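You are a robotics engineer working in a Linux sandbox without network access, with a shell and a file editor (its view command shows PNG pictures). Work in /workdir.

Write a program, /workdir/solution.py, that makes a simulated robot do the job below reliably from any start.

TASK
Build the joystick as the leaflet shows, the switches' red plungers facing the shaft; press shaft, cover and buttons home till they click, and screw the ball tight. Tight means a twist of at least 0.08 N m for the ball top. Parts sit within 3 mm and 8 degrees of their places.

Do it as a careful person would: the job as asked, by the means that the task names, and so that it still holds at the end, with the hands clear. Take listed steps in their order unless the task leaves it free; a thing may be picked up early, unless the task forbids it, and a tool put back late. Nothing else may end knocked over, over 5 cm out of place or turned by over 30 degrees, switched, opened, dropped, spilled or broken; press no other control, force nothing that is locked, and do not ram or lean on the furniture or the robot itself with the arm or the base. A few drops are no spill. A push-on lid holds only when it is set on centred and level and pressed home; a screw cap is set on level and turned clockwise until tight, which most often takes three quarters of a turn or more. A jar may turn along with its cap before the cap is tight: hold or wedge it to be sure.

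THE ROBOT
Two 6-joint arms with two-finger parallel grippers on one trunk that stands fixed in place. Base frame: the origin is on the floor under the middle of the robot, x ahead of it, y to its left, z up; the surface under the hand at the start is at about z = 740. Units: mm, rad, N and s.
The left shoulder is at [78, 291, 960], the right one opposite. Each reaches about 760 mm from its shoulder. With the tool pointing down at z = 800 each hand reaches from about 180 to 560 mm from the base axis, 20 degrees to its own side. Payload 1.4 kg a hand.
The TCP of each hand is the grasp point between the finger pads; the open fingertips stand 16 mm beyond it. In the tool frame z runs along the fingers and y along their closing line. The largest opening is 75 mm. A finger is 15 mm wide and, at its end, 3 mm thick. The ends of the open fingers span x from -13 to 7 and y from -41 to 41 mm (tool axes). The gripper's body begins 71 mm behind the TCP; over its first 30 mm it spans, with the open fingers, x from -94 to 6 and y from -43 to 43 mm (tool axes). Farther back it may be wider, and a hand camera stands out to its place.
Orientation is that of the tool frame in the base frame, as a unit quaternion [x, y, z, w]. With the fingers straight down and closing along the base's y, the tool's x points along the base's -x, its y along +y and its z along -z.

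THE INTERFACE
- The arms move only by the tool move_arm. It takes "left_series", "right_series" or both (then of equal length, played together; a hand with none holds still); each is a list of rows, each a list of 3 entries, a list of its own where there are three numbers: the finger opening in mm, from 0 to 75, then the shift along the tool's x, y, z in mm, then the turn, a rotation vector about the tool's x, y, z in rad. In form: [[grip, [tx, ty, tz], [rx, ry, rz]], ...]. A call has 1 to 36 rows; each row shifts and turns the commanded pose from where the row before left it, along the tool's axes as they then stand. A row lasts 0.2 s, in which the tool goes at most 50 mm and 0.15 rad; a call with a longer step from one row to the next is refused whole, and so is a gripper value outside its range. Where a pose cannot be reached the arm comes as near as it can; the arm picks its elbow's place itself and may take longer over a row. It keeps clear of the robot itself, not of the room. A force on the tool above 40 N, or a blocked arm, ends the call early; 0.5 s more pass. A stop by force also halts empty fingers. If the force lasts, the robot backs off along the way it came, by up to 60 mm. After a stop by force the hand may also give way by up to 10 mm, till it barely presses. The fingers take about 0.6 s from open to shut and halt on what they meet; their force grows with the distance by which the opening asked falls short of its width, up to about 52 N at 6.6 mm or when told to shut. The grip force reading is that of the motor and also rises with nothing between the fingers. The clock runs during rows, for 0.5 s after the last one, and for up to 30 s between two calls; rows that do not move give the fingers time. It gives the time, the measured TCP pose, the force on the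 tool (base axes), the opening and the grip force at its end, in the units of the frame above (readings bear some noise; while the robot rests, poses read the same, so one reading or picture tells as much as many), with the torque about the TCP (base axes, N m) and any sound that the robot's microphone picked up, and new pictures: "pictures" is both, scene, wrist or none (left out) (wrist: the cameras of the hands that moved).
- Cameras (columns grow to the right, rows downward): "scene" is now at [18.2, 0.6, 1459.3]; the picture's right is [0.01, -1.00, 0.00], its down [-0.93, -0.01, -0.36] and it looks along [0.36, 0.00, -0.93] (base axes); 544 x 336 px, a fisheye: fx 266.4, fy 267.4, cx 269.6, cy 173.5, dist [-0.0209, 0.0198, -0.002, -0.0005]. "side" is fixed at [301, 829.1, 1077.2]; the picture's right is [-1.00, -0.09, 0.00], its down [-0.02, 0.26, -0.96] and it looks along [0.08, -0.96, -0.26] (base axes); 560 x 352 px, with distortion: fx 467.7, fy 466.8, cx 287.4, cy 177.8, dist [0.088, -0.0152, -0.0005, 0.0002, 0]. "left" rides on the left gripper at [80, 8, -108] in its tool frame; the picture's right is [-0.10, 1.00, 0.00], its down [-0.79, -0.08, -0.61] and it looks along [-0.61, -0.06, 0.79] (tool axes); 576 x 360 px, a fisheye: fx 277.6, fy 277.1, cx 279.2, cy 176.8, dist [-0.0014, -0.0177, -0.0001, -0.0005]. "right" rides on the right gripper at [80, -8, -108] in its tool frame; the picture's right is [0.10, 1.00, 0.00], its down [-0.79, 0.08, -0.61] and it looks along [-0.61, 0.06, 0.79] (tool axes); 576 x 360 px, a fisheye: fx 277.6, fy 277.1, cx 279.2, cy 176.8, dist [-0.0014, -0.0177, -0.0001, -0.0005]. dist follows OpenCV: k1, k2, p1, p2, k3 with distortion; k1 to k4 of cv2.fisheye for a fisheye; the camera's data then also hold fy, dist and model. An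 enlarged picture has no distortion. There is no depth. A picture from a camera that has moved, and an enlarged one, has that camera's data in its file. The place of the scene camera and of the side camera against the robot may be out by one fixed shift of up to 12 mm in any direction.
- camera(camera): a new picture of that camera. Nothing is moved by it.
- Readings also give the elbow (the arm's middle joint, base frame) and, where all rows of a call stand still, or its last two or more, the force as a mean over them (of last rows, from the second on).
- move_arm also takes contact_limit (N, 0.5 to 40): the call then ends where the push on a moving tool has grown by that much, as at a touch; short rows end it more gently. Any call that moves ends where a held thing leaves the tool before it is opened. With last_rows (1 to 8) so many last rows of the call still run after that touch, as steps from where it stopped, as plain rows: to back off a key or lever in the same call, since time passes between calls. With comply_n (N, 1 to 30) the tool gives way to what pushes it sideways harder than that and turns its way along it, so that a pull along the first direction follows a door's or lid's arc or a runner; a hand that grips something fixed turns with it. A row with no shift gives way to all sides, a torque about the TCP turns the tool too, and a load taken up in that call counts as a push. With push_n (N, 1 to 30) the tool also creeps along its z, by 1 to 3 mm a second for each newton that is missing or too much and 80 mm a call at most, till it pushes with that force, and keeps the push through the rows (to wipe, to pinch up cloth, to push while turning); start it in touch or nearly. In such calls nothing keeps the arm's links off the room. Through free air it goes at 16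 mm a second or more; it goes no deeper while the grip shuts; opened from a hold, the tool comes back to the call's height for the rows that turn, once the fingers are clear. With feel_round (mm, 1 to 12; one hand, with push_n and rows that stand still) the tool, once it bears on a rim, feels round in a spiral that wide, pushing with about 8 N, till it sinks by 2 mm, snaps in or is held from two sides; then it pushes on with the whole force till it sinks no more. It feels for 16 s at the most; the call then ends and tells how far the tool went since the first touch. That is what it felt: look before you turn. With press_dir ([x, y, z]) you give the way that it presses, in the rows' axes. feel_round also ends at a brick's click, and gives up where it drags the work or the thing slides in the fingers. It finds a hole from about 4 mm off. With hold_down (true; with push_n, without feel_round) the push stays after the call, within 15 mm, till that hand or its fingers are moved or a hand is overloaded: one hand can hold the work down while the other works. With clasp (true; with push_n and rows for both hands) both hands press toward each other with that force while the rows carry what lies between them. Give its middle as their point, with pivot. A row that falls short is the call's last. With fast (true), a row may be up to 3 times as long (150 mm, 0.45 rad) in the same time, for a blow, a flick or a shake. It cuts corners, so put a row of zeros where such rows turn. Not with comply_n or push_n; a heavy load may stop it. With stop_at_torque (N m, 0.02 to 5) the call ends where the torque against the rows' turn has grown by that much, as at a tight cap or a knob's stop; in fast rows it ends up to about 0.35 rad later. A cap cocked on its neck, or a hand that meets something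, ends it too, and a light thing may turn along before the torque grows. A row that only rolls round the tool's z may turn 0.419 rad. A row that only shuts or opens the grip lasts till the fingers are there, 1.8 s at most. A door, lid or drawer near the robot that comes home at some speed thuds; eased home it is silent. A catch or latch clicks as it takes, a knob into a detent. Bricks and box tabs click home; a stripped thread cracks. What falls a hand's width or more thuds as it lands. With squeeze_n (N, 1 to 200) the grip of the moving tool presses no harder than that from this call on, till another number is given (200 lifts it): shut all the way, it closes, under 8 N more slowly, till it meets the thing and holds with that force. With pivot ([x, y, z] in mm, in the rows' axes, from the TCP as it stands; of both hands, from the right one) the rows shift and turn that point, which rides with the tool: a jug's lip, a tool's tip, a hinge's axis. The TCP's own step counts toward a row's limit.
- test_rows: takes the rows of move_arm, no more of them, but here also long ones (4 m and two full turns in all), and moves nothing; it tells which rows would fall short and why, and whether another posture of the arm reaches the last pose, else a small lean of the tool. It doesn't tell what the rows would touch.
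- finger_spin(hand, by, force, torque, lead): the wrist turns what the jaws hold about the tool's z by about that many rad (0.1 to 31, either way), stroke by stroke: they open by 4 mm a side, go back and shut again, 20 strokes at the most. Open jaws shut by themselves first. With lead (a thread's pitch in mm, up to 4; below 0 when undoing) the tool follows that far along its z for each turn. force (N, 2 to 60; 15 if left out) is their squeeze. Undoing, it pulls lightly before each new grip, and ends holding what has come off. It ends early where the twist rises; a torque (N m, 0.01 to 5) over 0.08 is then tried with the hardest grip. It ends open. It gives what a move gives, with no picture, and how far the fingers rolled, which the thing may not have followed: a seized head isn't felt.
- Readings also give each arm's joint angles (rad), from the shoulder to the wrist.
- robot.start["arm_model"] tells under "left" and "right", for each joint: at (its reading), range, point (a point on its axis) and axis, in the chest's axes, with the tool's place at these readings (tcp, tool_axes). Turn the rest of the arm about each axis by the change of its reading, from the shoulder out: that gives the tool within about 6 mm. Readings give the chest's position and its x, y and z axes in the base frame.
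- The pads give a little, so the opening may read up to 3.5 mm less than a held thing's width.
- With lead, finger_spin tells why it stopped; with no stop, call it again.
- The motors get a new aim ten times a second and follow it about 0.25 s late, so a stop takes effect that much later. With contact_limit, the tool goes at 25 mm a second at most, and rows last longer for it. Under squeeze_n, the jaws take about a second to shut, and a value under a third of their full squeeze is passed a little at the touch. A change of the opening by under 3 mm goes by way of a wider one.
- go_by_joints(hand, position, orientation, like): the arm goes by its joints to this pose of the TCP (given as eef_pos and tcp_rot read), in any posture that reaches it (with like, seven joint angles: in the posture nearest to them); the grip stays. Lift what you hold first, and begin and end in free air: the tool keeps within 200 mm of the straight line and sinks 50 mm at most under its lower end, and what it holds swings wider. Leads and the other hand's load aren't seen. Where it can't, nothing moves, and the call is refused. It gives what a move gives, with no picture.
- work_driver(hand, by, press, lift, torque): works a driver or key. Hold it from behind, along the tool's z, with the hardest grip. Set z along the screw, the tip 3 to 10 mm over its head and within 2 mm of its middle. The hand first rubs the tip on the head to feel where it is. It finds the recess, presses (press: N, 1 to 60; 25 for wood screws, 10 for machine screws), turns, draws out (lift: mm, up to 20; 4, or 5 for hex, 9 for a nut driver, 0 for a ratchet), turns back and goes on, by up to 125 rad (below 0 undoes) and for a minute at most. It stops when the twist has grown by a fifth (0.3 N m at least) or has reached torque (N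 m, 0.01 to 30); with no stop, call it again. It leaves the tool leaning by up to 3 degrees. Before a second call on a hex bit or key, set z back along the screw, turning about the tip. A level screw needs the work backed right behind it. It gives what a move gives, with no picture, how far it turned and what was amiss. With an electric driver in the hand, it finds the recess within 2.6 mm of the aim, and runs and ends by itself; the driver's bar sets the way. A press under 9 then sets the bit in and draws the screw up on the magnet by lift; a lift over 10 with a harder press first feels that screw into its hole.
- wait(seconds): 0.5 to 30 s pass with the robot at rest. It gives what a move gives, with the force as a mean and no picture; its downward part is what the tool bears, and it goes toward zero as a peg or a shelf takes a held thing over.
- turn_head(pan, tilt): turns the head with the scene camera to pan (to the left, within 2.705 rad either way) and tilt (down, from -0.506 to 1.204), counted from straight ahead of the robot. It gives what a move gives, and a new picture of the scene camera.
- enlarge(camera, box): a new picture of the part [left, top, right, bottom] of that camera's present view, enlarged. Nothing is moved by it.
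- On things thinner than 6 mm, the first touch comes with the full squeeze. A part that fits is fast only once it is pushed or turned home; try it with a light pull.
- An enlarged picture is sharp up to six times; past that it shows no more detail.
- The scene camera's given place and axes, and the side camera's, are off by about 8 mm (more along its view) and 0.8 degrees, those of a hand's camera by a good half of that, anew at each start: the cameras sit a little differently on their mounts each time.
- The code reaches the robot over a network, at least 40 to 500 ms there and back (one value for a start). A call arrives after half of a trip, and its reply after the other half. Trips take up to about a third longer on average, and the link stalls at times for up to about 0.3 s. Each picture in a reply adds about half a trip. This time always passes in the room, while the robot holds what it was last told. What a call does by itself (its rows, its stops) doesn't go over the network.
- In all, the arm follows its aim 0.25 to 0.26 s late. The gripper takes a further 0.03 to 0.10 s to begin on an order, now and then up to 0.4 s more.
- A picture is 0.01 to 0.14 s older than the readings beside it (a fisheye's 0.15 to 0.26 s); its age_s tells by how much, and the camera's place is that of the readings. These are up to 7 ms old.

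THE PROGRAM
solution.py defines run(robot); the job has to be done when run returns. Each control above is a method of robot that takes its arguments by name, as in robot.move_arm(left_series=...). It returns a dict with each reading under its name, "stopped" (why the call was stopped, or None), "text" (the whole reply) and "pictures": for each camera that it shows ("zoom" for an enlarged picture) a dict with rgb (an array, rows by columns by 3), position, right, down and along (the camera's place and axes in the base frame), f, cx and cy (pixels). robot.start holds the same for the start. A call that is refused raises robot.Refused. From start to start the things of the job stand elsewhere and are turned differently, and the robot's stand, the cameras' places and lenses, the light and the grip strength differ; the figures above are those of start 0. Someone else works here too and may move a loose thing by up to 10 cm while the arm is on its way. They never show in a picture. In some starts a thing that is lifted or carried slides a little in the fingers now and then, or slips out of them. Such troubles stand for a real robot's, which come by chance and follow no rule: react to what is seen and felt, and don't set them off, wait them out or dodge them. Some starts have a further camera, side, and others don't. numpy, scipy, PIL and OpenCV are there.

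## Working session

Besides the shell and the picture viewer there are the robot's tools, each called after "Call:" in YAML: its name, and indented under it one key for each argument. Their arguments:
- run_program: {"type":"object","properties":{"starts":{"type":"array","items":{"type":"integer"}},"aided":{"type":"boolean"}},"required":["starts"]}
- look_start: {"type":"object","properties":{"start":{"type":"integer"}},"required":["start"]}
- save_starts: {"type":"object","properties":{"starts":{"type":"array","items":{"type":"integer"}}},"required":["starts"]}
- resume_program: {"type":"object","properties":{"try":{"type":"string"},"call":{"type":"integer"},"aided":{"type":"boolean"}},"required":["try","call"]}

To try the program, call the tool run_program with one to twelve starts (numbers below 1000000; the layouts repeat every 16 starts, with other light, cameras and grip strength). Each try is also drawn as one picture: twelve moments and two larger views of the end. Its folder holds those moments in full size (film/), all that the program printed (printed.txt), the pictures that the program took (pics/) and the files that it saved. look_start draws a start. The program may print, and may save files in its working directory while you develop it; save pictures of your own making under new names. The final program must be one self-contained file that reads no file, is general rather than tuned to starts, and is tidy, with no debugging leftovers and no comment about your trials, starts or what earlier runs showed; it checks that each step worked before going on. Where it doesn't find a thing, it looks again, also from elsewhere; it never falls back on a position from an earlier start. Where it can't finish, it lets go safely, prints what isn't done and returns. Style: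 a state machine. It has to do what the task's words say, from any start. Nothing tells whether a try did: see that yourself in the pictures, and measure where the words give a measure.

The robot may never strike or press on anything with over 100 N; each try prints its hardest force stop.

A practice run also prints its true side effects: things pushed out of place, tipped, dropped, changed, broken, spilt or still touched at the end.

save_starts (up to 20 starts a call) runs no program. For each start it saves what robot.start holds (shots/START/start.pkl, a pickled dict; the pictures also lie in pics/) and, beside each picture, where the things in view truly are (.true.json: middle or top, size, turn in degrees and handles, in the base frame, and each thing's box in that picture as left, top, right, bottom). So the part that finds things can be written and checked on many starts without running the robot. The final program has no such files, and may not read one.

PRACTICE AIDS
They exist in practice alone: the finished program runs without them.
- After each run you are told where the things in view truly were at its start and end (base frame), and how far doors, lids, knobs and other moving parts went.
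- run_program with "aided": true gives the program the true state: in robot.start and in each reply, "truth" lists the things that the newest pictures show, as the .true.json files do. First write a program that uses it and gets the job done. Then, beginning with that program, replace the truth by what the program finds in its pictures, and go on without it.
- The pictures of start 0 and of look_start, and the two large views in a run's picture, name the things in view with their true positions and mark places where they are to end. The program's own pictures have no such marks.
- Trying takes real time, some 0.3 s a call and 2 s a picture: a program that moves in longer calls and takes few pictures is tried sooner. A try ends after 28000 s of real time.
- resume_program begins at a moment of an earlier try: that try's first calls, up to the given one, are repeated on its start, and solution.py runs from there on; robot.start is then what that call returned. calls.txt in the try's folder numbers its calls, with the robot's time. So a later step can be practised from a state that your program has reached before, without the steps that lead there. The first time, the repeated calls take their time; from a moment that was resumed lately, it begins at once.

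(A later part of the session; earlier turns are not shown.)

```bash
cd /workdir; cat src/a_geom.py src/c_parts.py
```

```text
import math
from contextlib import suppress
from dataclasses import dataclass, field, replace
from functools import cached_property, lru_cache
from itertools import product

import cv2
import numpy as np
from scipy.spatial import ConvexHull, cKDTree
from scipy.spatial.transform import Rotation

# ----------------------------------------------------------------------------
# Poses: 4 x 4 matrices, lengths in mm, angles in rad
# ----------------------------------------------------------------------------

UP = np.array([0.0, 0.0, 1.0])


def rot(vector):
    return cv2.Rodrigues(np.asarray(vector, float))[0]


def rotvec(matrix):
    return Rotation.from_matrix(matrix).as_rotvec()


def pose(position=(0, 0, 0), matrix=None, yaw=0.0):
    out = np.eye(4)
    out[:3, :3] = rot(UP * yaw) if matrix is None else matrix
    out[:3, 3] = position
    return out


def inverse(p):
    return np.linalg.inv(p)


def apply(p, points):
    return np.asarray(points, float) @ p[:3, :3].T + p[:3, 3]


def shifted(p, by):
    out = np.array(p)
    out[..., :3, 3] += by
    return out


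def nudged(p, step):
    """The pose shifted by step[:3] and turned about its own origin by step[3:]."""
    return pose(p[:3, 3] + step[:3], rot(step[3:]) @ p[:3, :3])


def difference(a, b):
    """The step that nudges pose b into pose a."""
    return np.r_[a[:3, 3] - b[:3, 3], rotvec(a[:3, :3] @ b[:3, :3].T)]


def heading(p):
    return math.atan2(p[1, 0] - p[0, 1], p[0, 0] + p[1, 1])


def lean(p):
    return math.acos(np.clip(p[2, 2], -1, 1))


def wrap(angle, period=2 * math.pi):
    return (angle + period / 2) % period - period / 2


def swing(a, b):
    """The least rotation that turns direction a into direction b."""
    axis = np.cross(a, b)
    size = np.linalg.norm(axis)
    return rot(axis * math.atan2(size, np.dot(a, b)) / max(size, 1e-12))


def norm(v):
    return float(np.linalg.norm(v))


# ----------------------------------------------------------------------------
# Shapes: the edges that a camera sees of a thing, and the solids that hide them
# ----------------------------------------------------------------------------


def circle(radius, centre=(0, 0), count=24):
    a = np.arange(count) * 2 * math.pi / count
    return np.c_[np.cos(a), np.sin(a)] * radius + centre


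def rectangle(width, depth, centre=(0, 0), corner=0.0):
    points = []
    for k, (sx, sy) in enumerate([(1, 1), (-1, 1), (-1, -1), (1, -1)]):
        for a in np.linspace(0, math.pi / 2, 5 if corner else 1) + k * math.pi / 2:
            points.append([sx * (width / 2 - corner) + corner * math.cos(a),
                           sy * (depth / 2 - corner) + corner * math.sin(a)])
    return np.array(points) + centre


def at_height(outline, z):
    return np.c_[outline, np.full(len(outline), float(z))]


def hull(points):
    """The planes (outward normal, offset) round these points."""
    return np.unique(ConvexHull(points).equations.round(5), axis=0)


def outside(points, solids):
    """How far each point is outside the nearest of the convex solids."""
    return np.min([(planes[:, :-1] @ points.T + planes[:, -1:]).max(0) for planes in solids], 0)


def placed(solids, place):
    back = inverse(place)
    return [planes @ back for planes in solids]


def hidden(points, eye, solids, skin=0.25):
    """Which points have one of the convex solids between them and the eye."""
    out = np.zeros(len(points), bool)
    rays = eye - points
    for planes in solids:
        depth = points @ planes[:, :3].T + planes[:, 3] + skin
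        rate = rays @ planes[:, :3].T
        rate[np.abs(rate) < 1e-9] = 1e-9
        cross = -depth / rate
        enter = np.where(rate < 0, cross, 0).max(1)
        leave = np.where(rate > 0, cross, 1).min(1)
        out |= np.maximum(enter, 0) < np.minimum(leave, 1)
    return out


class Shape:
    def __init__(self, spacing):
        self.spacing = spacing
        self.points = np.zeros((0, 3))
        self.tangents = np.zeros((0, 3))
        self.cones = []
        self.balls = []
        self.solids = []

    def line(self, a, b):
        a, b = np.array(a, float), np.array(b, float)
        count = max(1, round(norm(b - a) / self.spacing))
        along = (np.arange(count)[:, None] + 0.5) / count
        self.points = np.r_[self.points, a + along * (b - a)]
        self.tangents = np.r_[self.tangents, np.tile((b - a) / norm(b - a), (count, 1))]

    def lines(self, corners):
        for a, b in zip(corners, corners[1:]):
            self.line(a, b)

    def loop(self, outline, z):
        self.lines(at_height(np.r_[outline, outline[:1]], z))

    def ring(self, radius, z, centre=(0, 0)):
        unit = circle(1, count=max(10, round(2 * math.pi * radius / self.spacing)))
        self.points = np.r_[self.points, at_height(unit * radius + centre, z)]
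        self.tangents = np.r_[self.tangents, at_height(unit[:, ::-1] * [-1, 1], 0)]

    def solid(self, outline, bottom, top):
        self.solids.append(hull(np.r_[at_height(outline, bottom), at_height(outline, top)]))

    def block(self, width, depth, bottom, top, centre=(0, 0), corner=0.0, foot=True):
        outline = rectangle(width, depth, centre, corner)
        self.solid(outline, bottom, top)
        self.loop(outline, top)
        if foot:
            self.loop(outline, bottom)
        for x, y in rectangle(width - 2 * corner, depth - 2 * corner, centre):
            self.cones.append((x, y, corner, bottom, corner, top))

    def cone(self, low, high, centre=(0, 0), rims=(True, True)):
        """A piece of a turned part from (radius, z) low to (radius, z) high."""
        self.cones.append((*centre, *low, *high))
        self.solids.append(hull(np.concatenate(
            [at_height(circle(r, centre, 20), z) for r, z in (low, high)])))
        for (r, z), drawn in zip((low, high), rims):
            if drawn:
                self.ring(r, z, centre)

    def add(self, other, place, edges=True):
        self.solids += placed(other.solids, place)
        if edges:
            self.points = np.r_[self.points, apply(place, other.points)]
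            self.tangents = np.r_[self.tangents, other.tangents @ place[:3, :3].T]
            for x, y, r0, z0, r1, z1 in other.cones:
                x, y, z = apply(place, [x, y, 0])
                self.cones.append((x, y, r0, z0 + z, r1, z1 + z))
            self.balls += [(apply(place, centre), radius) for centre, radius in other.balls]
        return self

    @cached_property
    def skin(self):
        """Points spread over the surface, for keeping clear of it."""
        rim = np.concatenate([self.edges(eye)[0] for eye in np.r_[np.eye(3), -np.eye(3)] * 1e3])
        step = float(np.clip(np.ptp(rim, axis=0).max() / 30, 3, 14))
        grid = np.mgrid[tuple(slice(a, b + step, step) for a, b in zip(rim.min(0), rim.max(0)))]
        grid = grid.reshape(3, -1).T
        points = [rim]
        for planes in self.solids:
            depths = grid @ planes[:, :3].T + planes[:, 3]
            depth, normals = depths.max(1), planes[depths.argmax(1), :3]
            near = np.abs(depth) <= step / 2
            points.append(grid[near] - depth[near, None] * normals[near])
        points = np.concatenate(points)
        return points[np.unique((points / step).round(), axis=0, return_index=True)[1]]

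    @cached_property
    def envelope(self):
        """A convex solid of few faces round the whole shape."""
        normals = np.r_[at_height(circle(1, count=12), 0), [UP, -UP]]
        return np.c_[normals, -(self.skin @ normals.T).max(0)]

    def edges(self, eye):
        """Points and directions of all edges and outlines for an eye there."""
        points, tangents = [self.points], [self.tangents]
        for x, y, r0, z0, r1, z1 in self.cones:
            reach = math.hypot(eye[0] - x, eye[1] - y)
            ratio = (r0 + (r1 - r0) * (eye[2] - z0) / (z1 - z0)) / max(reach, 1e-6)
            if abs(ratio) >= 1:
                continue
            count = max(1, round((z1 - z0) / self.spacing))
            along = (np.arange(count)[:, None] + 0.5) / count
            for side in (1, -1) if r0 + r1 else (1,):
                a = math.atan2(eye[1] - y, eye[0] - x) + side * math.acos(ratio)
                low = np.array([x + r0 * math.cos(a), y + r0 * math.sin(a), z0])
                run = np.array([x + r1 * math.cos(a), y + r1 * math.sin(a), z1]) - low
                points.append(low + along * run)
                tangents.append(np.tile(run / norm(run), (count, 1)))
        for centre, radius in self.balls:
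            away = norm(eye - centre)
            frame = swing(UP, (eye - centre) / away)
            unit = circle(1, count=round(2 * math.pi * radius / self.spacing))
            rim = radius * math.sqrt(max(1 - (radius / away) ** 2, 0))
            points.append(centre + at_height(unit * rim, radius ** 2 / away) @ frame.T)
            tangents.append(at_height(unit[:, ::-1] * [-1, 1], 0) @ frame.T)
        return np.concatenate(points), np.concatenate(tangents)
# ----------------------------------------------------------------------------
# The parts, each in a frame at the middle of its underside
# ----------------------------------------------------------------------------

TABLE = 740.0
AXIS = (0.0, 16.0)
BUTTON_HOLES = [(22.0, -44.0), (-22.0, -44.0)]
PLATE_TOP, PEDESTAL_TOP, SOCKET_TOP = 13.0, 24.0, 24.4
COVER_TOP, BOSS_TOP = 34.0, 49.0
BALL_CENTRE = (0.0, 0.0, 16.0)
SHAFT_IN_HOLDER = pose([-27, 0, 6])
SWITCH_SEATS = [pose([*AXIS, 0], yaw=k * math.pi / 2) @ pose([0, -25, PEDESTAL_TOP])
                for k in range(4)]


def base_shape():
    shape = Shape(2.0)
    shape.block(94.8, 130.6, 2.2, PLATE_TOP, corner=6.5)
    shape.loop(rectangle(59.75, 27.75, (0, -44)), 13.9)
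    for hole in BUTTON_HOLES:
        shape.ring(5.8, 14.7, hole)
    shape.block(22.7, 22.7, PLATE_TOP, SOCKET_TOP, AXIS, foot=False)
    shape.loop(rectangle(13.6, 13.6, AXIS), SOCKET_TOP)
    pedestal = Shape(1.5)
    pedestal.block(28.05, 16.05, PLATE_TOP - PEDESTAL_TOP, 0)
    for pin in [(10, 4), (-10, -4)]:
        pedestal.cone((1.48, 0), (1.48, 7.0), pin, rims=(False, False))
    for seat in SWITCH_SEATS:
        shape.add(pedestal, seat)
    return shape


def switch_shape():
    """The plunger points along y."""
    shape = Shape(1.0)
    shape.block(28, 16, 0, 10, corner=1.6)
    for hole in [(10, 4), (-10, -4)]:
        shape.ring(1.79, 10, hole)
    shape.loop(rectangle(6.1, 5.1, (0, 5.5)), 10)
    shape.block(6, 4.25, 2.6, 7.6, (0, 10.12))
    shape.spacing = 2.0
    for y in (3.9, -3.9):
        shape.block(6, 0.8, 2.5, 7.4, (-17, y))
    shape.spacing = 1.0
    return shape


def shaft_shape():
    shape = Shape(1.5)
    shape.block(10, 10, 0, 10)
    shape.cone((4.9, 10), (4.9, 80), rims=(False, True))
    shape.cone((2.9, 81), (2.9, 89), rims=(False, False))
    return shape


def holder_shape():
    shape = Shape(2.0)
    shape.block(100, 44, 0, 4.6, corner=4)
    shape.block(23.1, 23.1, 4.6, 16.6, SHAFT_IN_HOLDER[:2, 3])
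    shape.loop(rectangle(13, 13, SHAFT_IN_HOLDER[:2, 3]), 16.6)
    return shape


def ring_shape():
    shape = Shape(1.0)
    shape.cone((11.5, 0), (11.5, 12))
    shape.ring(6.5, 12)
    return shape


def cover_shape():
    shape = Shape(2.5)
    shape.block(96, 132, 0, COVER_TOP, corner=8)
    shape.spacing = 1.5
    shape.cone((21.9, COVER_TOP), (21.9, BOSS_TOP), AXIS)
    shape.ring(9.9, BOSS_TOP, AXIS)
    for hole in BUTTON_HOLES:
        shape.ring(12.2, COVER_TOP, hole)
    arrow = np.array([[-4.5, 28], [4.5, 28], [0, 36.3]])
    for k in range(4):
        shape.loop(arrow @ rot(UP * k * math.pi / 2)[:2, :2] + AXIS, COVER_TOP)
    return shape


def button_shape():
    shape = Shape(1.0)
    shape.cone((11.85, 0.3), (11.85, 17.35))
    shape.cone((14.5, 17.35), (14.5, 21), rims=(True, False))
    shape.cone((10.8, 22), (10.8, 27.1), rims=(False, True))
    return shape


def sleeve_shape():
    shape = Shape(1.0)
    shape.cone((19, 0), (19, 2.6))
    shape.cone((8.5, 2.6), (8.5, 31.4))
    shape.ring(5.25, 31.4)
    return shape


def ball_shape():
    shape = Shape(1.0)
    shape.balls.append((np.array(BALL_CENTRE), 17.08))
    shape.solids.append(hull(np.concatenate(
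        [at_height(circle(16.6 * math.cos(a), count=12), 16 + 16.6 * math.sin(a))
         for a in np.linspace(-1.2, 1.3, 6)])))
    return shape


def leaflet_shape():
    shape = Shape(6.0)
    corners = np.array([[-210, 90, 265], [-210, -94, 3], [210, -94, 3], [210, 90, 265]], float)
    shape.lines(corners)
    shape.solids.append(hull(np.r_[corners, corners + [0, 6, -3]]))
    return shape


def feeder_shape():
    shape = Shape(4.0)
    shape.block(120, 104, 0, 74, corner=4)
    return shape


@dataclass
class Hold:
    """A way to hold a part: between which point, how wide, the camera facing which ways."""
    point: tuple
    width: float
    yaws: tuple = tuple(np.arange(24) * math.pi / 12)
    cost: float = 0.0
    pad: tuple = (-0.5, 0, 10.3)  # where that point lies in the tool's frame
    skew: float = 0.0  # the angle between the jaws and the part's sides

    @property
    def spread(self):
        """How wide the part is for the jaws that come down round it."""
        return self.width + 20 * abs(self.skew)

    def grasp(self, yaw, tilt):
        """The tool in the part's frame."""
        return hand_down(self.point, yaw + self.skew, tilt) @ inverse(pose(self.pad))


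@dataclass(eq=False)
class Kind:
    name: str
    shape: Shape
    colour: str  # of the patch that gives it away in a view from above
    patch: tuple  # that patch's radius and height, and how far off the middle it may lie
    period: float = 2 * math.pi  # it looks the same when turned by this; 0 for a round thing
    holds: tuple = ()
    margin: float = 2.0
    rough: bool = False  # it is only an obstacle, and its shape is a rough one
    twist: float = 0.0  # how far the hand has to turn it before letting go
    weight: float = 0.1  # N
    skews: tuple = ()  # of holds that are good enough to move it about the bench

    @property
    def height(self):
        return self.shape.skin[:, 2].max()

    @property
    def radius(self):
        return np.linalg.norm(self.shape.skin[:, :2], axis=1).max()


ALONG_X, ALONG_Y = (0, math.pi), (math.pi / 2, -math.pi / 2)
LEAFLET = Kind("leaflet", leaflet_shape(), "light", (100, 80, 25), margin=14, rough=True)
FEEDER = Kind("label feeder", feeder_shape(), "dark", (55, 50, 50), math.pi, margin=25, rough=True)
HOLDER = Kind("holder", holder_shape(), "dark", (22, 4, 35))
BASE = Kind("base", base_shape(), "dark", (50, 10, 35), margin=0)
COVER = Kind("cover", cover_shape(), "light", (66, 30, 25), holds=(Hold((*AXIS, 43), 43.8),),
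             weight=0.6)
SWITCH = Kind("switch", switch_shape(), "red", (4, 9, 12), holds=(
    Hold((0, 2.1, 8), 20.2, ALONG_X), Hold((-2.9, 0, 8), 33.8, ALONG_Y, 0.5)),
    skews=(0.15, -0.15, 0.3, -0.3, 0.45, -0.45, 0.6, -0.6))
SHAFT = Kind("shaft", shaft_shape(), "dark", (5, 5, 45), math.pi / 2, (Hold((0, 0, 66), 9.8),),
             weight=0.5)
RING = Kind("ring", ring_shape(), "light", (11, 12, 8), 0, (Hold((0, 0, 8.5), 23),))
BUTTON = Kind("button", button_shape(), "green", (14, 20, 8), 0, (Hold((0, 0, 21.2), 29),))
SLEEVE = Kind("sleeve", sleeve_shape(), "dark", (18, 5, 10), 0, (Hold((0, 0, 22), 17),))
BALL = Kind("ball", ball_shape(), "blue", (16, 16, 8), 0,
            (Hold(BALL_CENTRE, 34, pad=(-2.5, 0, 6.5)),), twist=1.0, weight=0.25)
KIT = [LEAFLET, COVER, BASE, FEEDER, HOLDER, BALL, *[BUTTON] * 2, *[SWITCH] * 4, RING, SLEEVE,
       SHAFT]
```

```bash
cd /workdir; cat src/d_vision.py src/e_world.py
```

```text
# ----------------------------------------------------------------------------
# Vision: fitting the edges of a shape to an enlarged picture
# ----------------------------------------------------------------------------


@dataclass
class Fit:
    pose: np.ndarray
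    score: float = 0.0
    count: int = 0
    information: np.ndarray = field(default_factory=lambda: np.zeros((6, 6)))

    @property
    def merit(self):
        return self.score * self.count / (self.count + 15)


def camera_pose(data):
    u, _, vt = np.linalg.svd(np.c_[data["right"], data["down"], data["along"]])
    return pose(data["position"], u @ vt)


def sample(image, where):
    where = where.astype(np.float32)
    return cv2.remap(image, where[..., 0], where[..., 1], cv2.INTER_LINEAR,
                     borderMode=cv2.BORDER_REPLICATE)


class Picture:
    """An enlarged picture. All poses in here are in the camera's frame."""

    def __init__(self, data):
        self.rgb = np.ascontiguousarray(data["rgb"])
        self.focal = data["f"]
        self.centre = np.array([data["cx"], data["cy"]])
        self.size = np.array(self.rgb.shape[1::-1])
        self.read = camera_pose(data)
        self.blockers = []
        self.tone = cv2.GaussianBlur(np.log(self.rgb.astype(np.float32) + 25), (0, 0), 0.9)
        grain = np.median(np.linalg.norm(self.tone[2:] - self.tone[:-2], axis=2))
        self.faint = max(0.025, 2.2 * float(grain))
        self.edge_maps = {}

    def pixels(self, points):
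        return points[..., :2] / np.maximum(points[..., 2:], 1) * self.focal + self.centre

    def inside(self, pixels, border=3):
        return ((pixels > border) & (pixels < self.size - 1 - border)).all(-1)

    def visible_edges(self, shape, at, framed=True):
        """Edge points of the shape (in its frame) and their normals in the picture."""
        eye = inverse(at)[:3, 3]
        points, tangents = shape.edges(eye)
        keep = ~hidden(points, eye, shape.solids)
        seen = apply(at, points)
        keep &= ~hidden(seen, np.zeros(3), self.blockers, skin=0) & (seen[:, 2] > 30)
        if framed:
            keep &= self.inside(self.pixels(seen))
        seen = seen[keep]
        run = self.pixels(seen + 0.1 * tangents[keep] @ at[:3, :3].T) - self.pixels(seen)
        run /= np.linalg.norm(run, axis=1, keepdims=True) + 1e-9
        return points[keep], run[:, ::-1] * [-1, 1]

    def nearest_edges(self, pixels, normals, reach):
        """Offset along each normal to the likeliest edge, and that edge's strength."""
        steps = np.arange(-math.ceil(reach) - 2, math.ceil(reach) + 3.0)
        across = pixels[:, None] + steps[:, None] * normals[:, None]
        along = normals[:, None, ::-1] * [1.5, -1.5]
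        profile = sum(sample(self.tone, across + k * along) for k in (-1, 0, 1)) / 3
        slope = np.linalg.norm(profile[:, 2:] - profile[:, :-2], axis=2)
        before, here, after = slope[:, :-2], slope[:, 1:-1], slope[:, 2:]
        steps = steps[2:-2]
        merit = np.sqrt(np.minimum(here, 0.5)) * np.exp(-0.5 * (steps / (0.6 * reach)) ** 2)
        merit *= (here >= before) & (here > after)
        best = np.arange(len(pixels)), merit.argmax(1)
        a, b, c = before[best], here[best], after[best]
        offset = steps[best[1]] + np.clip(0.5 * (a - c) / (a - 2 * b + c - 1e-9), -0.5, 0.5)
        return offset, b * (merit[best] > 0)

    def refine(self, shape, start, expected, spread, reaches=(8, 6, 4, 3, 2, 2)):
        """Least-squares pose, held to the expected one by its covariance `spread`."""
        fit = Fit(start)
        prior = np.linalg.inv(spread)
        for reach in reaches:
            points, normals = self.visible_edges(shape, fit.pose)
            if len(points) < 15:
                return Fit(start)
            seen = apply(fit.pose, points)
            offset, strength = self.nearest_edges(self.pixels(seen), normals, reach)
            pull = np.c_[normals, -(normals * seen[:, :2]).sum(1) / seen[:, 2]]
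            pull *= self.focal / seen[:, 2:]
            slopes = np.c_[pull, np.cross(seen - fit.pose[:3, 3], pull)]
            weight = np.clip((strength / self.faint - 1) / 3, 0, 1)
            weight *= (2 / reach) ** 2 / (1 + (offset / (0.35 * reach)) ** 2) ** 2
            information = slopes.T @ (slopes * weight[:, None])
            step = np.linalg.solve(information + prior, slopes.T @ (weight * offset)
                                   + prior @ difference(expected, fit.pose))
            good = (np.abs(offset - slopes @ step) < 1.2) & (strength > 1.3 * self.faint)
            fit = Fit(nudged(fit.pose, step), float(good.mean()), len(points), information)
        return fit

    @cached_property
    def edge_layers(self):
        """Edge strength in eight directions."""
        dx, dy = (cv2.Sobel(self.tone, cv2.CV_32F, *d) / 4 for d in ((1, 0), (0, 1)))
        xx, xy, yy = (np.einsum("ijk,ijk->ij", a, b) for a, b in ((dx, dx), (dx, dy), (dy, dy)))
        slopes = [np.sqrt(np.abs((xx + yy) / 2 + (xx - yy) / 2 * math.cos(a) + xy * math.sin(a)))
                  for a in np.arange(8) * math.pi / 4]
        return [(255 * np.sqrt(np.clip((slopes[k] - slopes[k - 4]) / (5 * self.faint) - 0.1, 0, 1)))
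                .astype(np.uint8) for k in range(8)]

    def edge_map(self, blur):
        """The layers widened by `blur` pixels, with a neutral border for all beyond the frame."""
        if blur not in self.edge_maps:
            wide = (cv2.blur(cv2.dilate(layer, np.ones((blur, blur), np.uint8)), (blur, blur))
                    for layer in self.edge_layers)
            self.edge_maps[blur] = np.array([np.pad(layer, 1, constant_values=90) for layer in wide])
        return self.edge_maps[blur]

    def agreement(self, shape, start, grid, maps):
        """How well the shape's edges lie on the picture's, for each shift in the grid."""
        points, normals = self.visible_edges(shape, start, framed=False)
        if len(points) < 15:
            return np.zeros(len(grid))
        every = np.linspace(0, len(points) - 1, min(len(points), 120)).astype(int)
        layer = np.round(np.arctan2(*normals[every].T[::-1]) * 8 / math.pi).astype(int) % 8
        seen = apply(start, points[every]).T.astype(np.float32)
        x, y, z = seen[:, None] + grid.T.astype(np.float32)[:, :, None]
        scale = float(self.focal) / np.maximum(z, 1)
        column, row = ((value * scale + float(centre + 1.5)).astype(np.int32).clip(0, int(size + 1))
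                       for value, centre, size in zip((x, y), self.centre, self.size))
        return maps[layer, row, column].sum(1) / (len(every) + 10)

    def starts(self, shape, middle, doubt, up, period):
        """Poses round this one, slid and turned about `up`, the most promising first."""
        distance, scale = norm(middle[:3, 3]), self.focal / middle[2, 3]
        radius = np.linalg.norm(shape.skin, axis=1).max()
        shift = 2.5 * max(doubt[:2]) + doubt[2]
        stride = max(2.5 / scale, shift / 12)
        maps = self.edge_map(2 * round(stride * scale / 2) + 1)
        grid = np.array([[x, y, 0] for x in ladder(shift, stride) for y in ladder(shift, stride)])
        grid = grid @ swing(UP, up).T
        found = []
        for turn in ladder(min(2.5 * doubt[5], period / 2), min(1.5 * stride / radius, 0.15)):
            for farther in ladder(2 * doubt[2] / distance, 1.5 * stride / radius):
                start = nudged(middle, np.r_[middle[:3, 3] * farther, up * turn])
                merit = self.agreement(shape, start, grid, maps)
                for _ in range(2):
                    best = merit.argmax()
                    found.append((merit[best], shifted(start, grid[best])))
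                    merit[np.linalg.norm(grid - grid[best], axis=1) < 2.5 * stride] = 0
        return [start for _, start in sorted(found, key=lambda item: -item[0])]

    def search(self, shape, expected, spread, up, period=2 * math.pi, tries=4):
        """The best fit within `spread` of the expected pose, which may be turned about `up`."""
        def best_from(starts):
            turns = [np.r_[0, 0, 0, up * (difference(at, expected)[3:] @ up)] for at in starts]
            return max((self.refine(shape, start, nudged(expected, turn), spread)
                        for start, turn in zip(starts, turns)), key=lambda fit: fit.merit)

        basis = np.kron(np.eye(2), swing(UP, up))
        doubt = np.sqrt(np.diag(basis.T @ spread @ basis))
        best = best_from(self.starts(shape, expected, doubt, up, period)[:tries])
        for _ in range(4):
            starts = [best.pose]
            if 0.3 < best.score < 0.7 and doubt[:3].max() > 4:
                near = np.minimum(doubt, [1.5, 1.5, 3, 0, 0, 0.02])
                starts += self.starts(shape, best.pose, near, up, period)[:2]
            again = best_from(starts)
            if again.merit < best.merit + 0.01:
                break
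            best = again
        return best


def ladder(limit, step):
    count = round(limit / step)
    return np.arange(-count, count + 1) * step


def spread_of(frame, shift, turn):
    """A pose covariance from deviations along and about the axes of a frame."""
    basis = np.kron(np.eye(2), frame[:3, :3])
    return basis @ np.diag(np.r_[shift, turn].astype(float) ** 2) @ basis.T


def lens(focal, cx, cy):
    return np.array([[focal, 0, cx], [0, focal, cy], [0, 0, 1]])


def zoom_box(whole, direction, angle):
    """The box in a fisheye picture round a direction (camera axes), `angle` to each side."""
    off = math.hypot(*direction[:2]) + 1e-9
    middle = whole["f"] * direction[:2] / off * math.atan2(off, direction[2])
    half = int(np.clip(whole["f"] * angle, 48, 150))
    limit = np.array(whole["rgb"].shape[1::-1]) - 1 - half
    x, y = np.clip(middle + [whole["cx"], whole["cy"]], half, limit).astype(int).tolist()
    return [x - half, y - half, x + half, y + half]


def top_view(tiles, scale=1.4, xs=(150, 860), ys=(-450, 520)):
    """Enlarged scene pictures joined into one that looks straight down on the bench."""
    eye = np.array(tiles[0]["position"])
    data = {"position": eye, "right": [0, -1, 0], "down": [-1, 0, 0], "along": [0, 0, -1],
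            "f": scale * (eye[2] - TABLE), "cx": scale * (ys[1] - eye[1]),
            "cy": scale * (xs[1] - eye[0])}
    size = (round(scale * (ys[1] - ys[0])), round(scale * (xs[1] - xs[0])))
    rays = camera_pose(data)[:3, :3] @ inverse(lens(data["f"], data["cx"], data["cy"]))
    total, weights = np.zeros((*size[::-1], 3), np.float32), np.zeros(size[::-1], np.float32)
    for tile in tiles:
        warp = inverse(lens(tile["f"], tile["cx"], tile["cy"]) @ camera_pose(tile)[:3, :3].T @ rays)
        inner = np.pad(np.ones(np.subtract(tile["rgb"].shape[:2], 4), np.uint8), 2)
        weight = cv2.warpPerspective(cv2.distanceTransform(inner, cv2.DIST_L1, 3), warp, size) ** 2
        rgb = cv2.warpPerspective(tile["rgb"].astype(np.float32), warp, size)
        both = (weight > 1) & (weights > 1)
        if both.sum() > 500:
            rgb *= np.median((total[both] / weights[both, None] + 1) / (rgb[both] + 1), axis=0)
        total += rgb * weight[..., None]
        weights += weight
    data["rgb"] = total / (weights[..., None] + 1e-6)
    return Picture(data)


def colour_masks(picture):
    """Which pixels have which colour, judged against the blue mat that fills the middle."""
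    tone = np.log(cv2.GaussianBlur(picture.rgb.astype(np.float32), (0, 0), 1.0) + 8)
    rows, columns = tone.shape[:2]
    middle = np.s_[rows // 3:rows * 5 // 6:3, columns // 4:columns * 3 // 4:3]
    shown = picture.rgb.any(2)
    mat = np.median(tone[middle][shown[middle]], 0)
    red, green, blue = np.moveaxis(tone - mat, 2, 0)
    warm, leafy = red - blue, green - (red + blue) / 2
    level = (tone[..., 1] * 40).clip(0, 255).astype(np.uint8)
    glare = (green > 0.1) & (level - cv2.medianBlur(level, 61).astype(int) > 6)
    return {"mat": (abs(warm) < 0.16) & (abs(leafy) < 0.1) & (abs(green) < 0.6) & ~glare,
            "light": ((green > 0.05) & (warm > 0.2) | glare) & (warm < 1.1) & (abs(leafy) < 0.17),
            "dark": (green < -0.25) & (warm > 0.12) & (abs(leafy) < 0.2) & shown,
            "green": (leafy > 0.35) & (warm < 0.8),
            "blue": warm < -0.45,
            "red": (warm > 0.7) & (leafy < -0.1)}


def patches(mask, clutter, radius, allowed, count):
    """The pixels where the mask best makes a patch of this radius with little round it."""
    inner, outer, crowd = (cv2.blur(layer.astype(np.float32), (2 * round(half) + 1,) * 2)
                           for layer, half in ((mask, 0.8 * radius), (mask, 1.6 * radius),
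                                               (clutter, 1.3 * radius + 25)))
    response = (inner - 0.8 * (4 * outer - inner) / 3) * (1 - 0.9 * crowd) * allowed
    for _ in range(count):
        y, x = np.unravel_index(response.argmax(), response.shape)
        if response[y, x] < 0.05:
            return
        yield np.array([x, y])
        cv2.circle(response, (int(x), int(y)), round(2 * radius + 8), 0, -1)


def large_areas(mask, share):
    """The pixels of the mask's connected areas that have at least this share of the largest."""
    _, labels, stats, _ = cv2.connectedComponentsWithStats(mask.astype(np.uint8))
    areas = np.r_[0, stats[1:, cv2.CC_STAT_AREA]]
    return np.argwhere((areas >= max(1, share * areas.max()))[labels])[:, ::-1].astype(np.int32)
# ----------------------------------------------------------------------------
# The world: one Kalman filter over the things' poses and the errors of arms and cameras
# ----------------------------------------------------------------------------

GOOD_FIT = 0.55
MOUNT_DOUBT = [3.5, 3.5, 5, 0.007, 0.007, 0.007]
ARM_DOUBT = [0.012, 0.02, 0.02, 0.025, 0.025, 0.07, 0.015, 0.015]  # six offsets, two sags
SCENE_DOUBT = [9, 9, 9, 0.012, 0.012, 0.012]


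class Thing:
    """A thing on the bench. One that sits in another has a seat in its host's frame."""

    def __init__(self, kind, block):
        self.kind, self.block = kind, block
        self.pose = self.host = self.seat = None
        self.riders = []
        self.held = False

    @property
    def place(self):
        return self.pose if self.host is None else self.host.pose @ self.seat

    @property
    def shape(self):
        if not self.riders:
            return self.kind.shape
        shape = Shape(self.kind.shape.spacing).add(self.kind.shape, pose())
        for rider in self.riders:
            shape.add(rider.kind.shape, rider.seat, edges=rider.kind in (COVER, SHAFT))
        shape.skin = np.concatenate(
            [self.kind.shape.skin] + [apply(r.seat, r.kind.shape.skin) for r in self.riders])
        return shape

    def sit(self, host, seat):
        self.lose()
        self.host, self.seat = host, seat
        host.riders.append(self)

    def lose(self):
        if self.host:
            self.host.riders.remove(self)
        self.pose = self.host = self.seat = None


@dataclass
class View:
    """A picture, with the joint readings and the camera's nominal pose on its carrier."""
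    camera: str
    picture: Picture
    mount: np.ndarray
    joints: np.ndarray = None


class World:
    def __init__(self):
        doubts = {"left": MOUNT_DOUBT + ARM_DOUBT, "right": MOUNT_DOUBT + ARM_DOUBT,
                  "scene": SCENE_DOUBT, **{k: [1] * 6 for k in range(len(KIT))}}
        ends = np.cumsum([len(doubt) for doubt in doubts.values()])
        self.blocks = {key: slice(end - len(doubts[key]), end) for key, end in zip(doubts, ends)}
        self.covariance = np.diag(np.concatenate(list(doubts.values())) ** 2)
        self.trims = {camera: np.zeros(len(doubts[camera])) for camera in [*SIDES, "scene"]}
        self.things = [Thing(kind, self.blocks[k]) for k, kind in enumerate(KIT)]
        self.arms, self.bench, self.click = {}, None, False
        self.caution = 1.0  # the share of each thing's margin that the hands keep

    def listen(self, reply):
        heard = " ".join(line for line in reply["text"].splitlines() if "heard" in line)
        self.click |= "snap" in heard or "click" in heard
        return reply

    def all(self, kind):
        return [thing for thing in self.things if thing.kind is kind]

    def the(self, kind):
        return self.all(kind)[0]

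    def standing(self):
        return [thing for thing in self.things if thing.pose is not None]

    def missing(self):
        return [thing for thing in self.things
                if thing.pose is None and thing.host is None and not thing.held]

    def joint_errors(self, hand, q, trim=None):
        """True minus read joint angles; shoulder and elbow sag with the arm's reach."""
        trim = self.trims[hand] if trim is None else trim
        fore = np.sin(q[..., 1] + q[..., 2])
        errors = np.zeros_like(q) + trim[6:12]
        errors[..., 1] += trim[12] * (np.sin(q[..., 1]) + fore - 1.2)
        errors[..., 2] += trim[13] * (fore - 0.7)
        return errors

    def readings(self, hand, tools):
        """What the joints will read when the tool truly has these poses."""
        q = joints_for(SIDES[hand], tools)
        return q - self.joint_errors(hand, q)

    def camera(self, view, trim=None):
        trim = self.trims[view.camera] if trim is None else trim
        mount = nudged(view.mount, trim[:6])
        if view.joints is None:
            return mount
        errors = self.joint_errors(view.camera, view.joints, trim)
        return forward(SIDES[view.camera], view.joints + errors) @ mount

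    def put(self, thing, at, shift, turn):
        """Believe the thing to stand there, give or take so much sideways and in yaw."""
        thing.lose()
        thing.pose = at
        self.covariance[thing.block] = self.covariance[:, thing.block] = 0
        loose = 8 if thing.kind.rough else 1
        doubt = np.array([shift, shift, 0.4 * loose, 0.004 * loose, 0.004 * loose,
                          turn if thing.kind.period else 0.01])
        self.covariance[thing.block, thing.block] = np.diag(doubt ** 2)

    def doubt(self, thing, shift, turn):
        more = np.array([shift, shift, 0.1, 0.001, 0.001, turn if thing.kind.period else 0])
        self.covariance[thing.block, thing.block] += np.diag(more ** 2)

    def expect(self, view, thing):
        """The thing's pose in the camera (None: the tool's), its slopes and its covariance."""
        def seen(trim):
            if thing is None:
                return inverse(nudged(view.mount, trim[:6]))
            return inverse(self.camera(view, trim)) @ thing.pose

        trim = self.trims[view.camera]
        expected = seen(trim)
        slopes = np.zeros((6, len(self.covariance)))
        slopes[:, self.blocks[view.camera]] = np.transpose(
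            [difference(seen(trim + step), expected) / 1e-4 for step in np.eye(len(trim)) * 1e-4])
        wobble = np.array([0.15] * 3 + [0.002] * 3)
        if thing is not None:
            slopes[:, thing.block] = np.kron(np.eye(2), self.camera(view)[:3, :3].T)
            wobble = np.array([0.7] * 3 + [0.003] * 3) * (2 if view.joints is None else 1)
            wobble *= 6 if thing.kind.rough else 1
        return expected, slopes, slopes @ self.covariance @ slopes.T + np.diag(wobble ** 2)

    def find(self, view, thing, shift=0.0, turn=0.0):
        """The best fit of a thing that may have moved by about so much."""
        expected, _, spread = self.expect(view, thing)
        up = self.camera(view)[2, :3]
        spread = spread + spread_of(inverse(self.camera(view)), [shift, shift, 0], [0, 0, turn])
        period = thing.kind.period if lean(thing.pose) < 0.3 else 2 * math.pi
        return view.picture.search(thing.shape, expected, spread, up, period)

    def learn(self, view, thing, shape, fit):
        """Take a fit into the filter; returns the pose as this very picture has it."""
        if thing is not None:
            turn = heading(self.camera(view) @ fit.pose @ inverse(thing.pose))
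            if abs(turn) > 0.15:
                thing.pose = nudged(thing.pose, np.r_[0, 0, 0, UP * turn])
        expected, slopes, spread = self.expect(view, thing)
        fit = view.picture.refine(shape, fit.pose, expected, spread, (3, 2, 2))
        gain = self.covariance @ slopes.T
        step = gain @ np.linalg.solve(spread, difference(fit.pose, expected))
        weight = np.linalg.solve(np.eye(6) + fit.information @ spread, fit.information)
        self.covariance -= gain @ (weight + weight.T) / 2 @ gain.T
        for camera, trim in self.trims.items():
            trim += step[self.blocks[camera]]
        for other in self.standing():
            other.pose = nudged(other.pose, step[other.block])
        return self.camera(view) @ fit.pose

    def solids_near(self, thing, reach=170):
        return [planes for other in self.standing()
                if other is not thing and not other.kind.rough
                and norm(other.pose[:3, 3] - thing.pose[:3, 3]) < reach
                for planes in placed(other.shape.solids, other.pose)]


class Survey:
    """Checks the known things in a view from above, and looks for the missing ones."""

    def __init__(self, world, view):
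        self.world, self.view, self.picture = world, view, view.picture
        self.masks = colour_masks(self.picture)
        self.rim = cv2.convexHull(large_areas(self.masks["mat"], 0.15))
        bench = cv2.fillConvexPoly(np.zeros(self.picture.size[::-1], np.uint8), self.rim, 1)
        self.allowed = cv2.dilate(bench, np.ones((15, 161), np.uint8))
        self.free = np.ones_like(bench)

    def whole(self):
        """The view shows all of the bench."""
        world = self.world
        for thing in world.standing():
            fit = world.find(self.view, thing)
            if fit.score > GOOD_FIT and self.is_new(thing, fit):
                self.accept(thing, fit)
            else:
                thing.pose = None
        for thing in world.missing():
            self.discover(thing)
        world.bench = self.on_level(self.rim[:, 0], 0)[:, :2]

    def partial(self):
        """The view shows a part of the bench."""
        for thing in self.world.standing():
            self.take_up(thing, Fit(self.world.expect(self.view, thing)[0]))
        for thing in self.world.missing():
            if not thing.kind.rough:
                self.discover(thing)

    def on_level(self, pixels, height):
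        """Where these pixels look at this height above the table."""
        camera = self.world.camera(self.view)
        flat = (np.atleast_2d(pixels) - self.picture.centre) / self.picture.focal
        rays = at_height(flat, 1) @ camera[:3, :3].T
        return camera[:3, 3] + rays * (TABLE + height - camera[2, 3]) / rays[:, 2:]

    def area(self, thing, fit):
        pixels = self.picture.pixels(apply(fit.pose, thing.kind.shape.skin)).clip(-9000, 9000)
        return cv2.fillConvexPoly(np.zeros_like(self.free), cv2.convexHull(np.int32(pixels)), 1)

    def is_new(self, thing, fit):
        """Whether the fit covers mostly what is neither mat nor a thing found before."""
        area = self.area(thing, fit)
        return (area * self.free * ~self.masks["mat"]).sum() > 0.45 * area.sum()

    def accept(self, thing, fit):
        self.world.learn(self.view, thing, thing.shape, fit)
        self.take_up(thing, fit)

    def take_up(self, thing, fit):
        self.free[cv2.dilate(self.area(thing, fit), np.ones((5, 5), np.uint8)) > 0] = 0
        if thing.riders:
            self.picture.blockers += placed(thing.shape.solids, fit.pose)

    def leaflet_guess(self):
        """The largest light area stands on the edge that is nearest to the robot."""
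        light = self.masks["light"] * self.free * self.allowed
        area = large_areas(light, 1)
        rim = area[np.roll(light, -4, 0)[area[:, 1], area[:, 0]] == 0]
        points = self.on_level(rim, 3)[:, :2]
        guesses = []
        for yaw in ladder(0.6, 0.01) if len(area) > 20000 else ():
            depth, side = (points @ rot(UP * yaw)[:2, :2]).T
            front = 3 * np.bincount((depth / 3).round().clip(0).astype(int)).argmax()
            edge = side[abs(depth - front) < 3]
            at = pose(yaw=yaw) @ pose([front + 94, np.median(edge), TABLE], yaw=-math.pi / 2)
            guesses.append((len(edge), at))
        return [max(guesses, key=lambda guess: guess[0])[1]] if guesses else []

    def guesses(self, kind):
        if kind is LEAFLET:
            return self.leaflet_guess()
        radius, height, _ = kind.patch
        scale = self.picture.focal / (self.picture.read[2, 3] - TABLE - height)
        clutter = (self.masks["light"] | self.masks["dark"]) * self.free
        pixels = patches(self.masks[kind.colour] * self.free, clutter, radius * scale,
                         self.allowed, 6)
        return [pose([*self.on_level(pixel, height)[0, :2], TABLE], yaw=-math.pi / 2)
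                for pixel in pixels]

    def in_holder(self):
        """Whether the shaft is seen standing in its holder."""
        holder = self.world.the(HOLDER)
        if holder.pose is None:
            return False
        expected = self.world.expect(self.view, holder)[0] @ SHAFT_IN_HOLDER
        spread = spread_of(expected, [1.5, 1.5, 1], [0.04, 0.04, 0.05])
        fit = self.picture.search(SHAFT.shape, expected, spread, expected[:3, 2], SHAFT.period)
        return fit.score > GOOD_FIT

    def discover(self, thing):
        kind, camera = thing.kind, self.world.camera(self.view)
        if kind is SHAFT and self.in_holder():
            thing.sit(self.world.the(HOLDER), SHAFT_IN_HOLDER)
            return
        turn = {LEAFLET: 0.015, FEEDER: 0.1}.get(kind, 3 if kind.period else 0.01)
        best, slack = Fit(None), kind.patch[2] / 2.5
        covered = any(rider.kind is COVER for rider in thing.riders)
        for guess in self.guesses(COVER if covered else kind):
            expected = inverse(camera) @ guess
            spread = spread_of(expected, [slack, slack, 3], [0.012, 0.012, turn])
            fit = self.picture.search(thing.shape, expected, spread, camera[2, :3], kind.period, 8)
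            if fit.merit > best.merit and self.is_new(thing, fit):
                best = fit
            if best.score > 0.8:
                break
        if best.score > {LEAFLET: 0.1, FEEDER: 0.4, RING: 0.45}.get(kind, GOOD_FIT):
            at = camera @ best.pose
            self.world.put(thing, pose([*at[:2, 3], TABLE], yaw=heading(at)), 100, 1)
            self.accept(thing, best)
```

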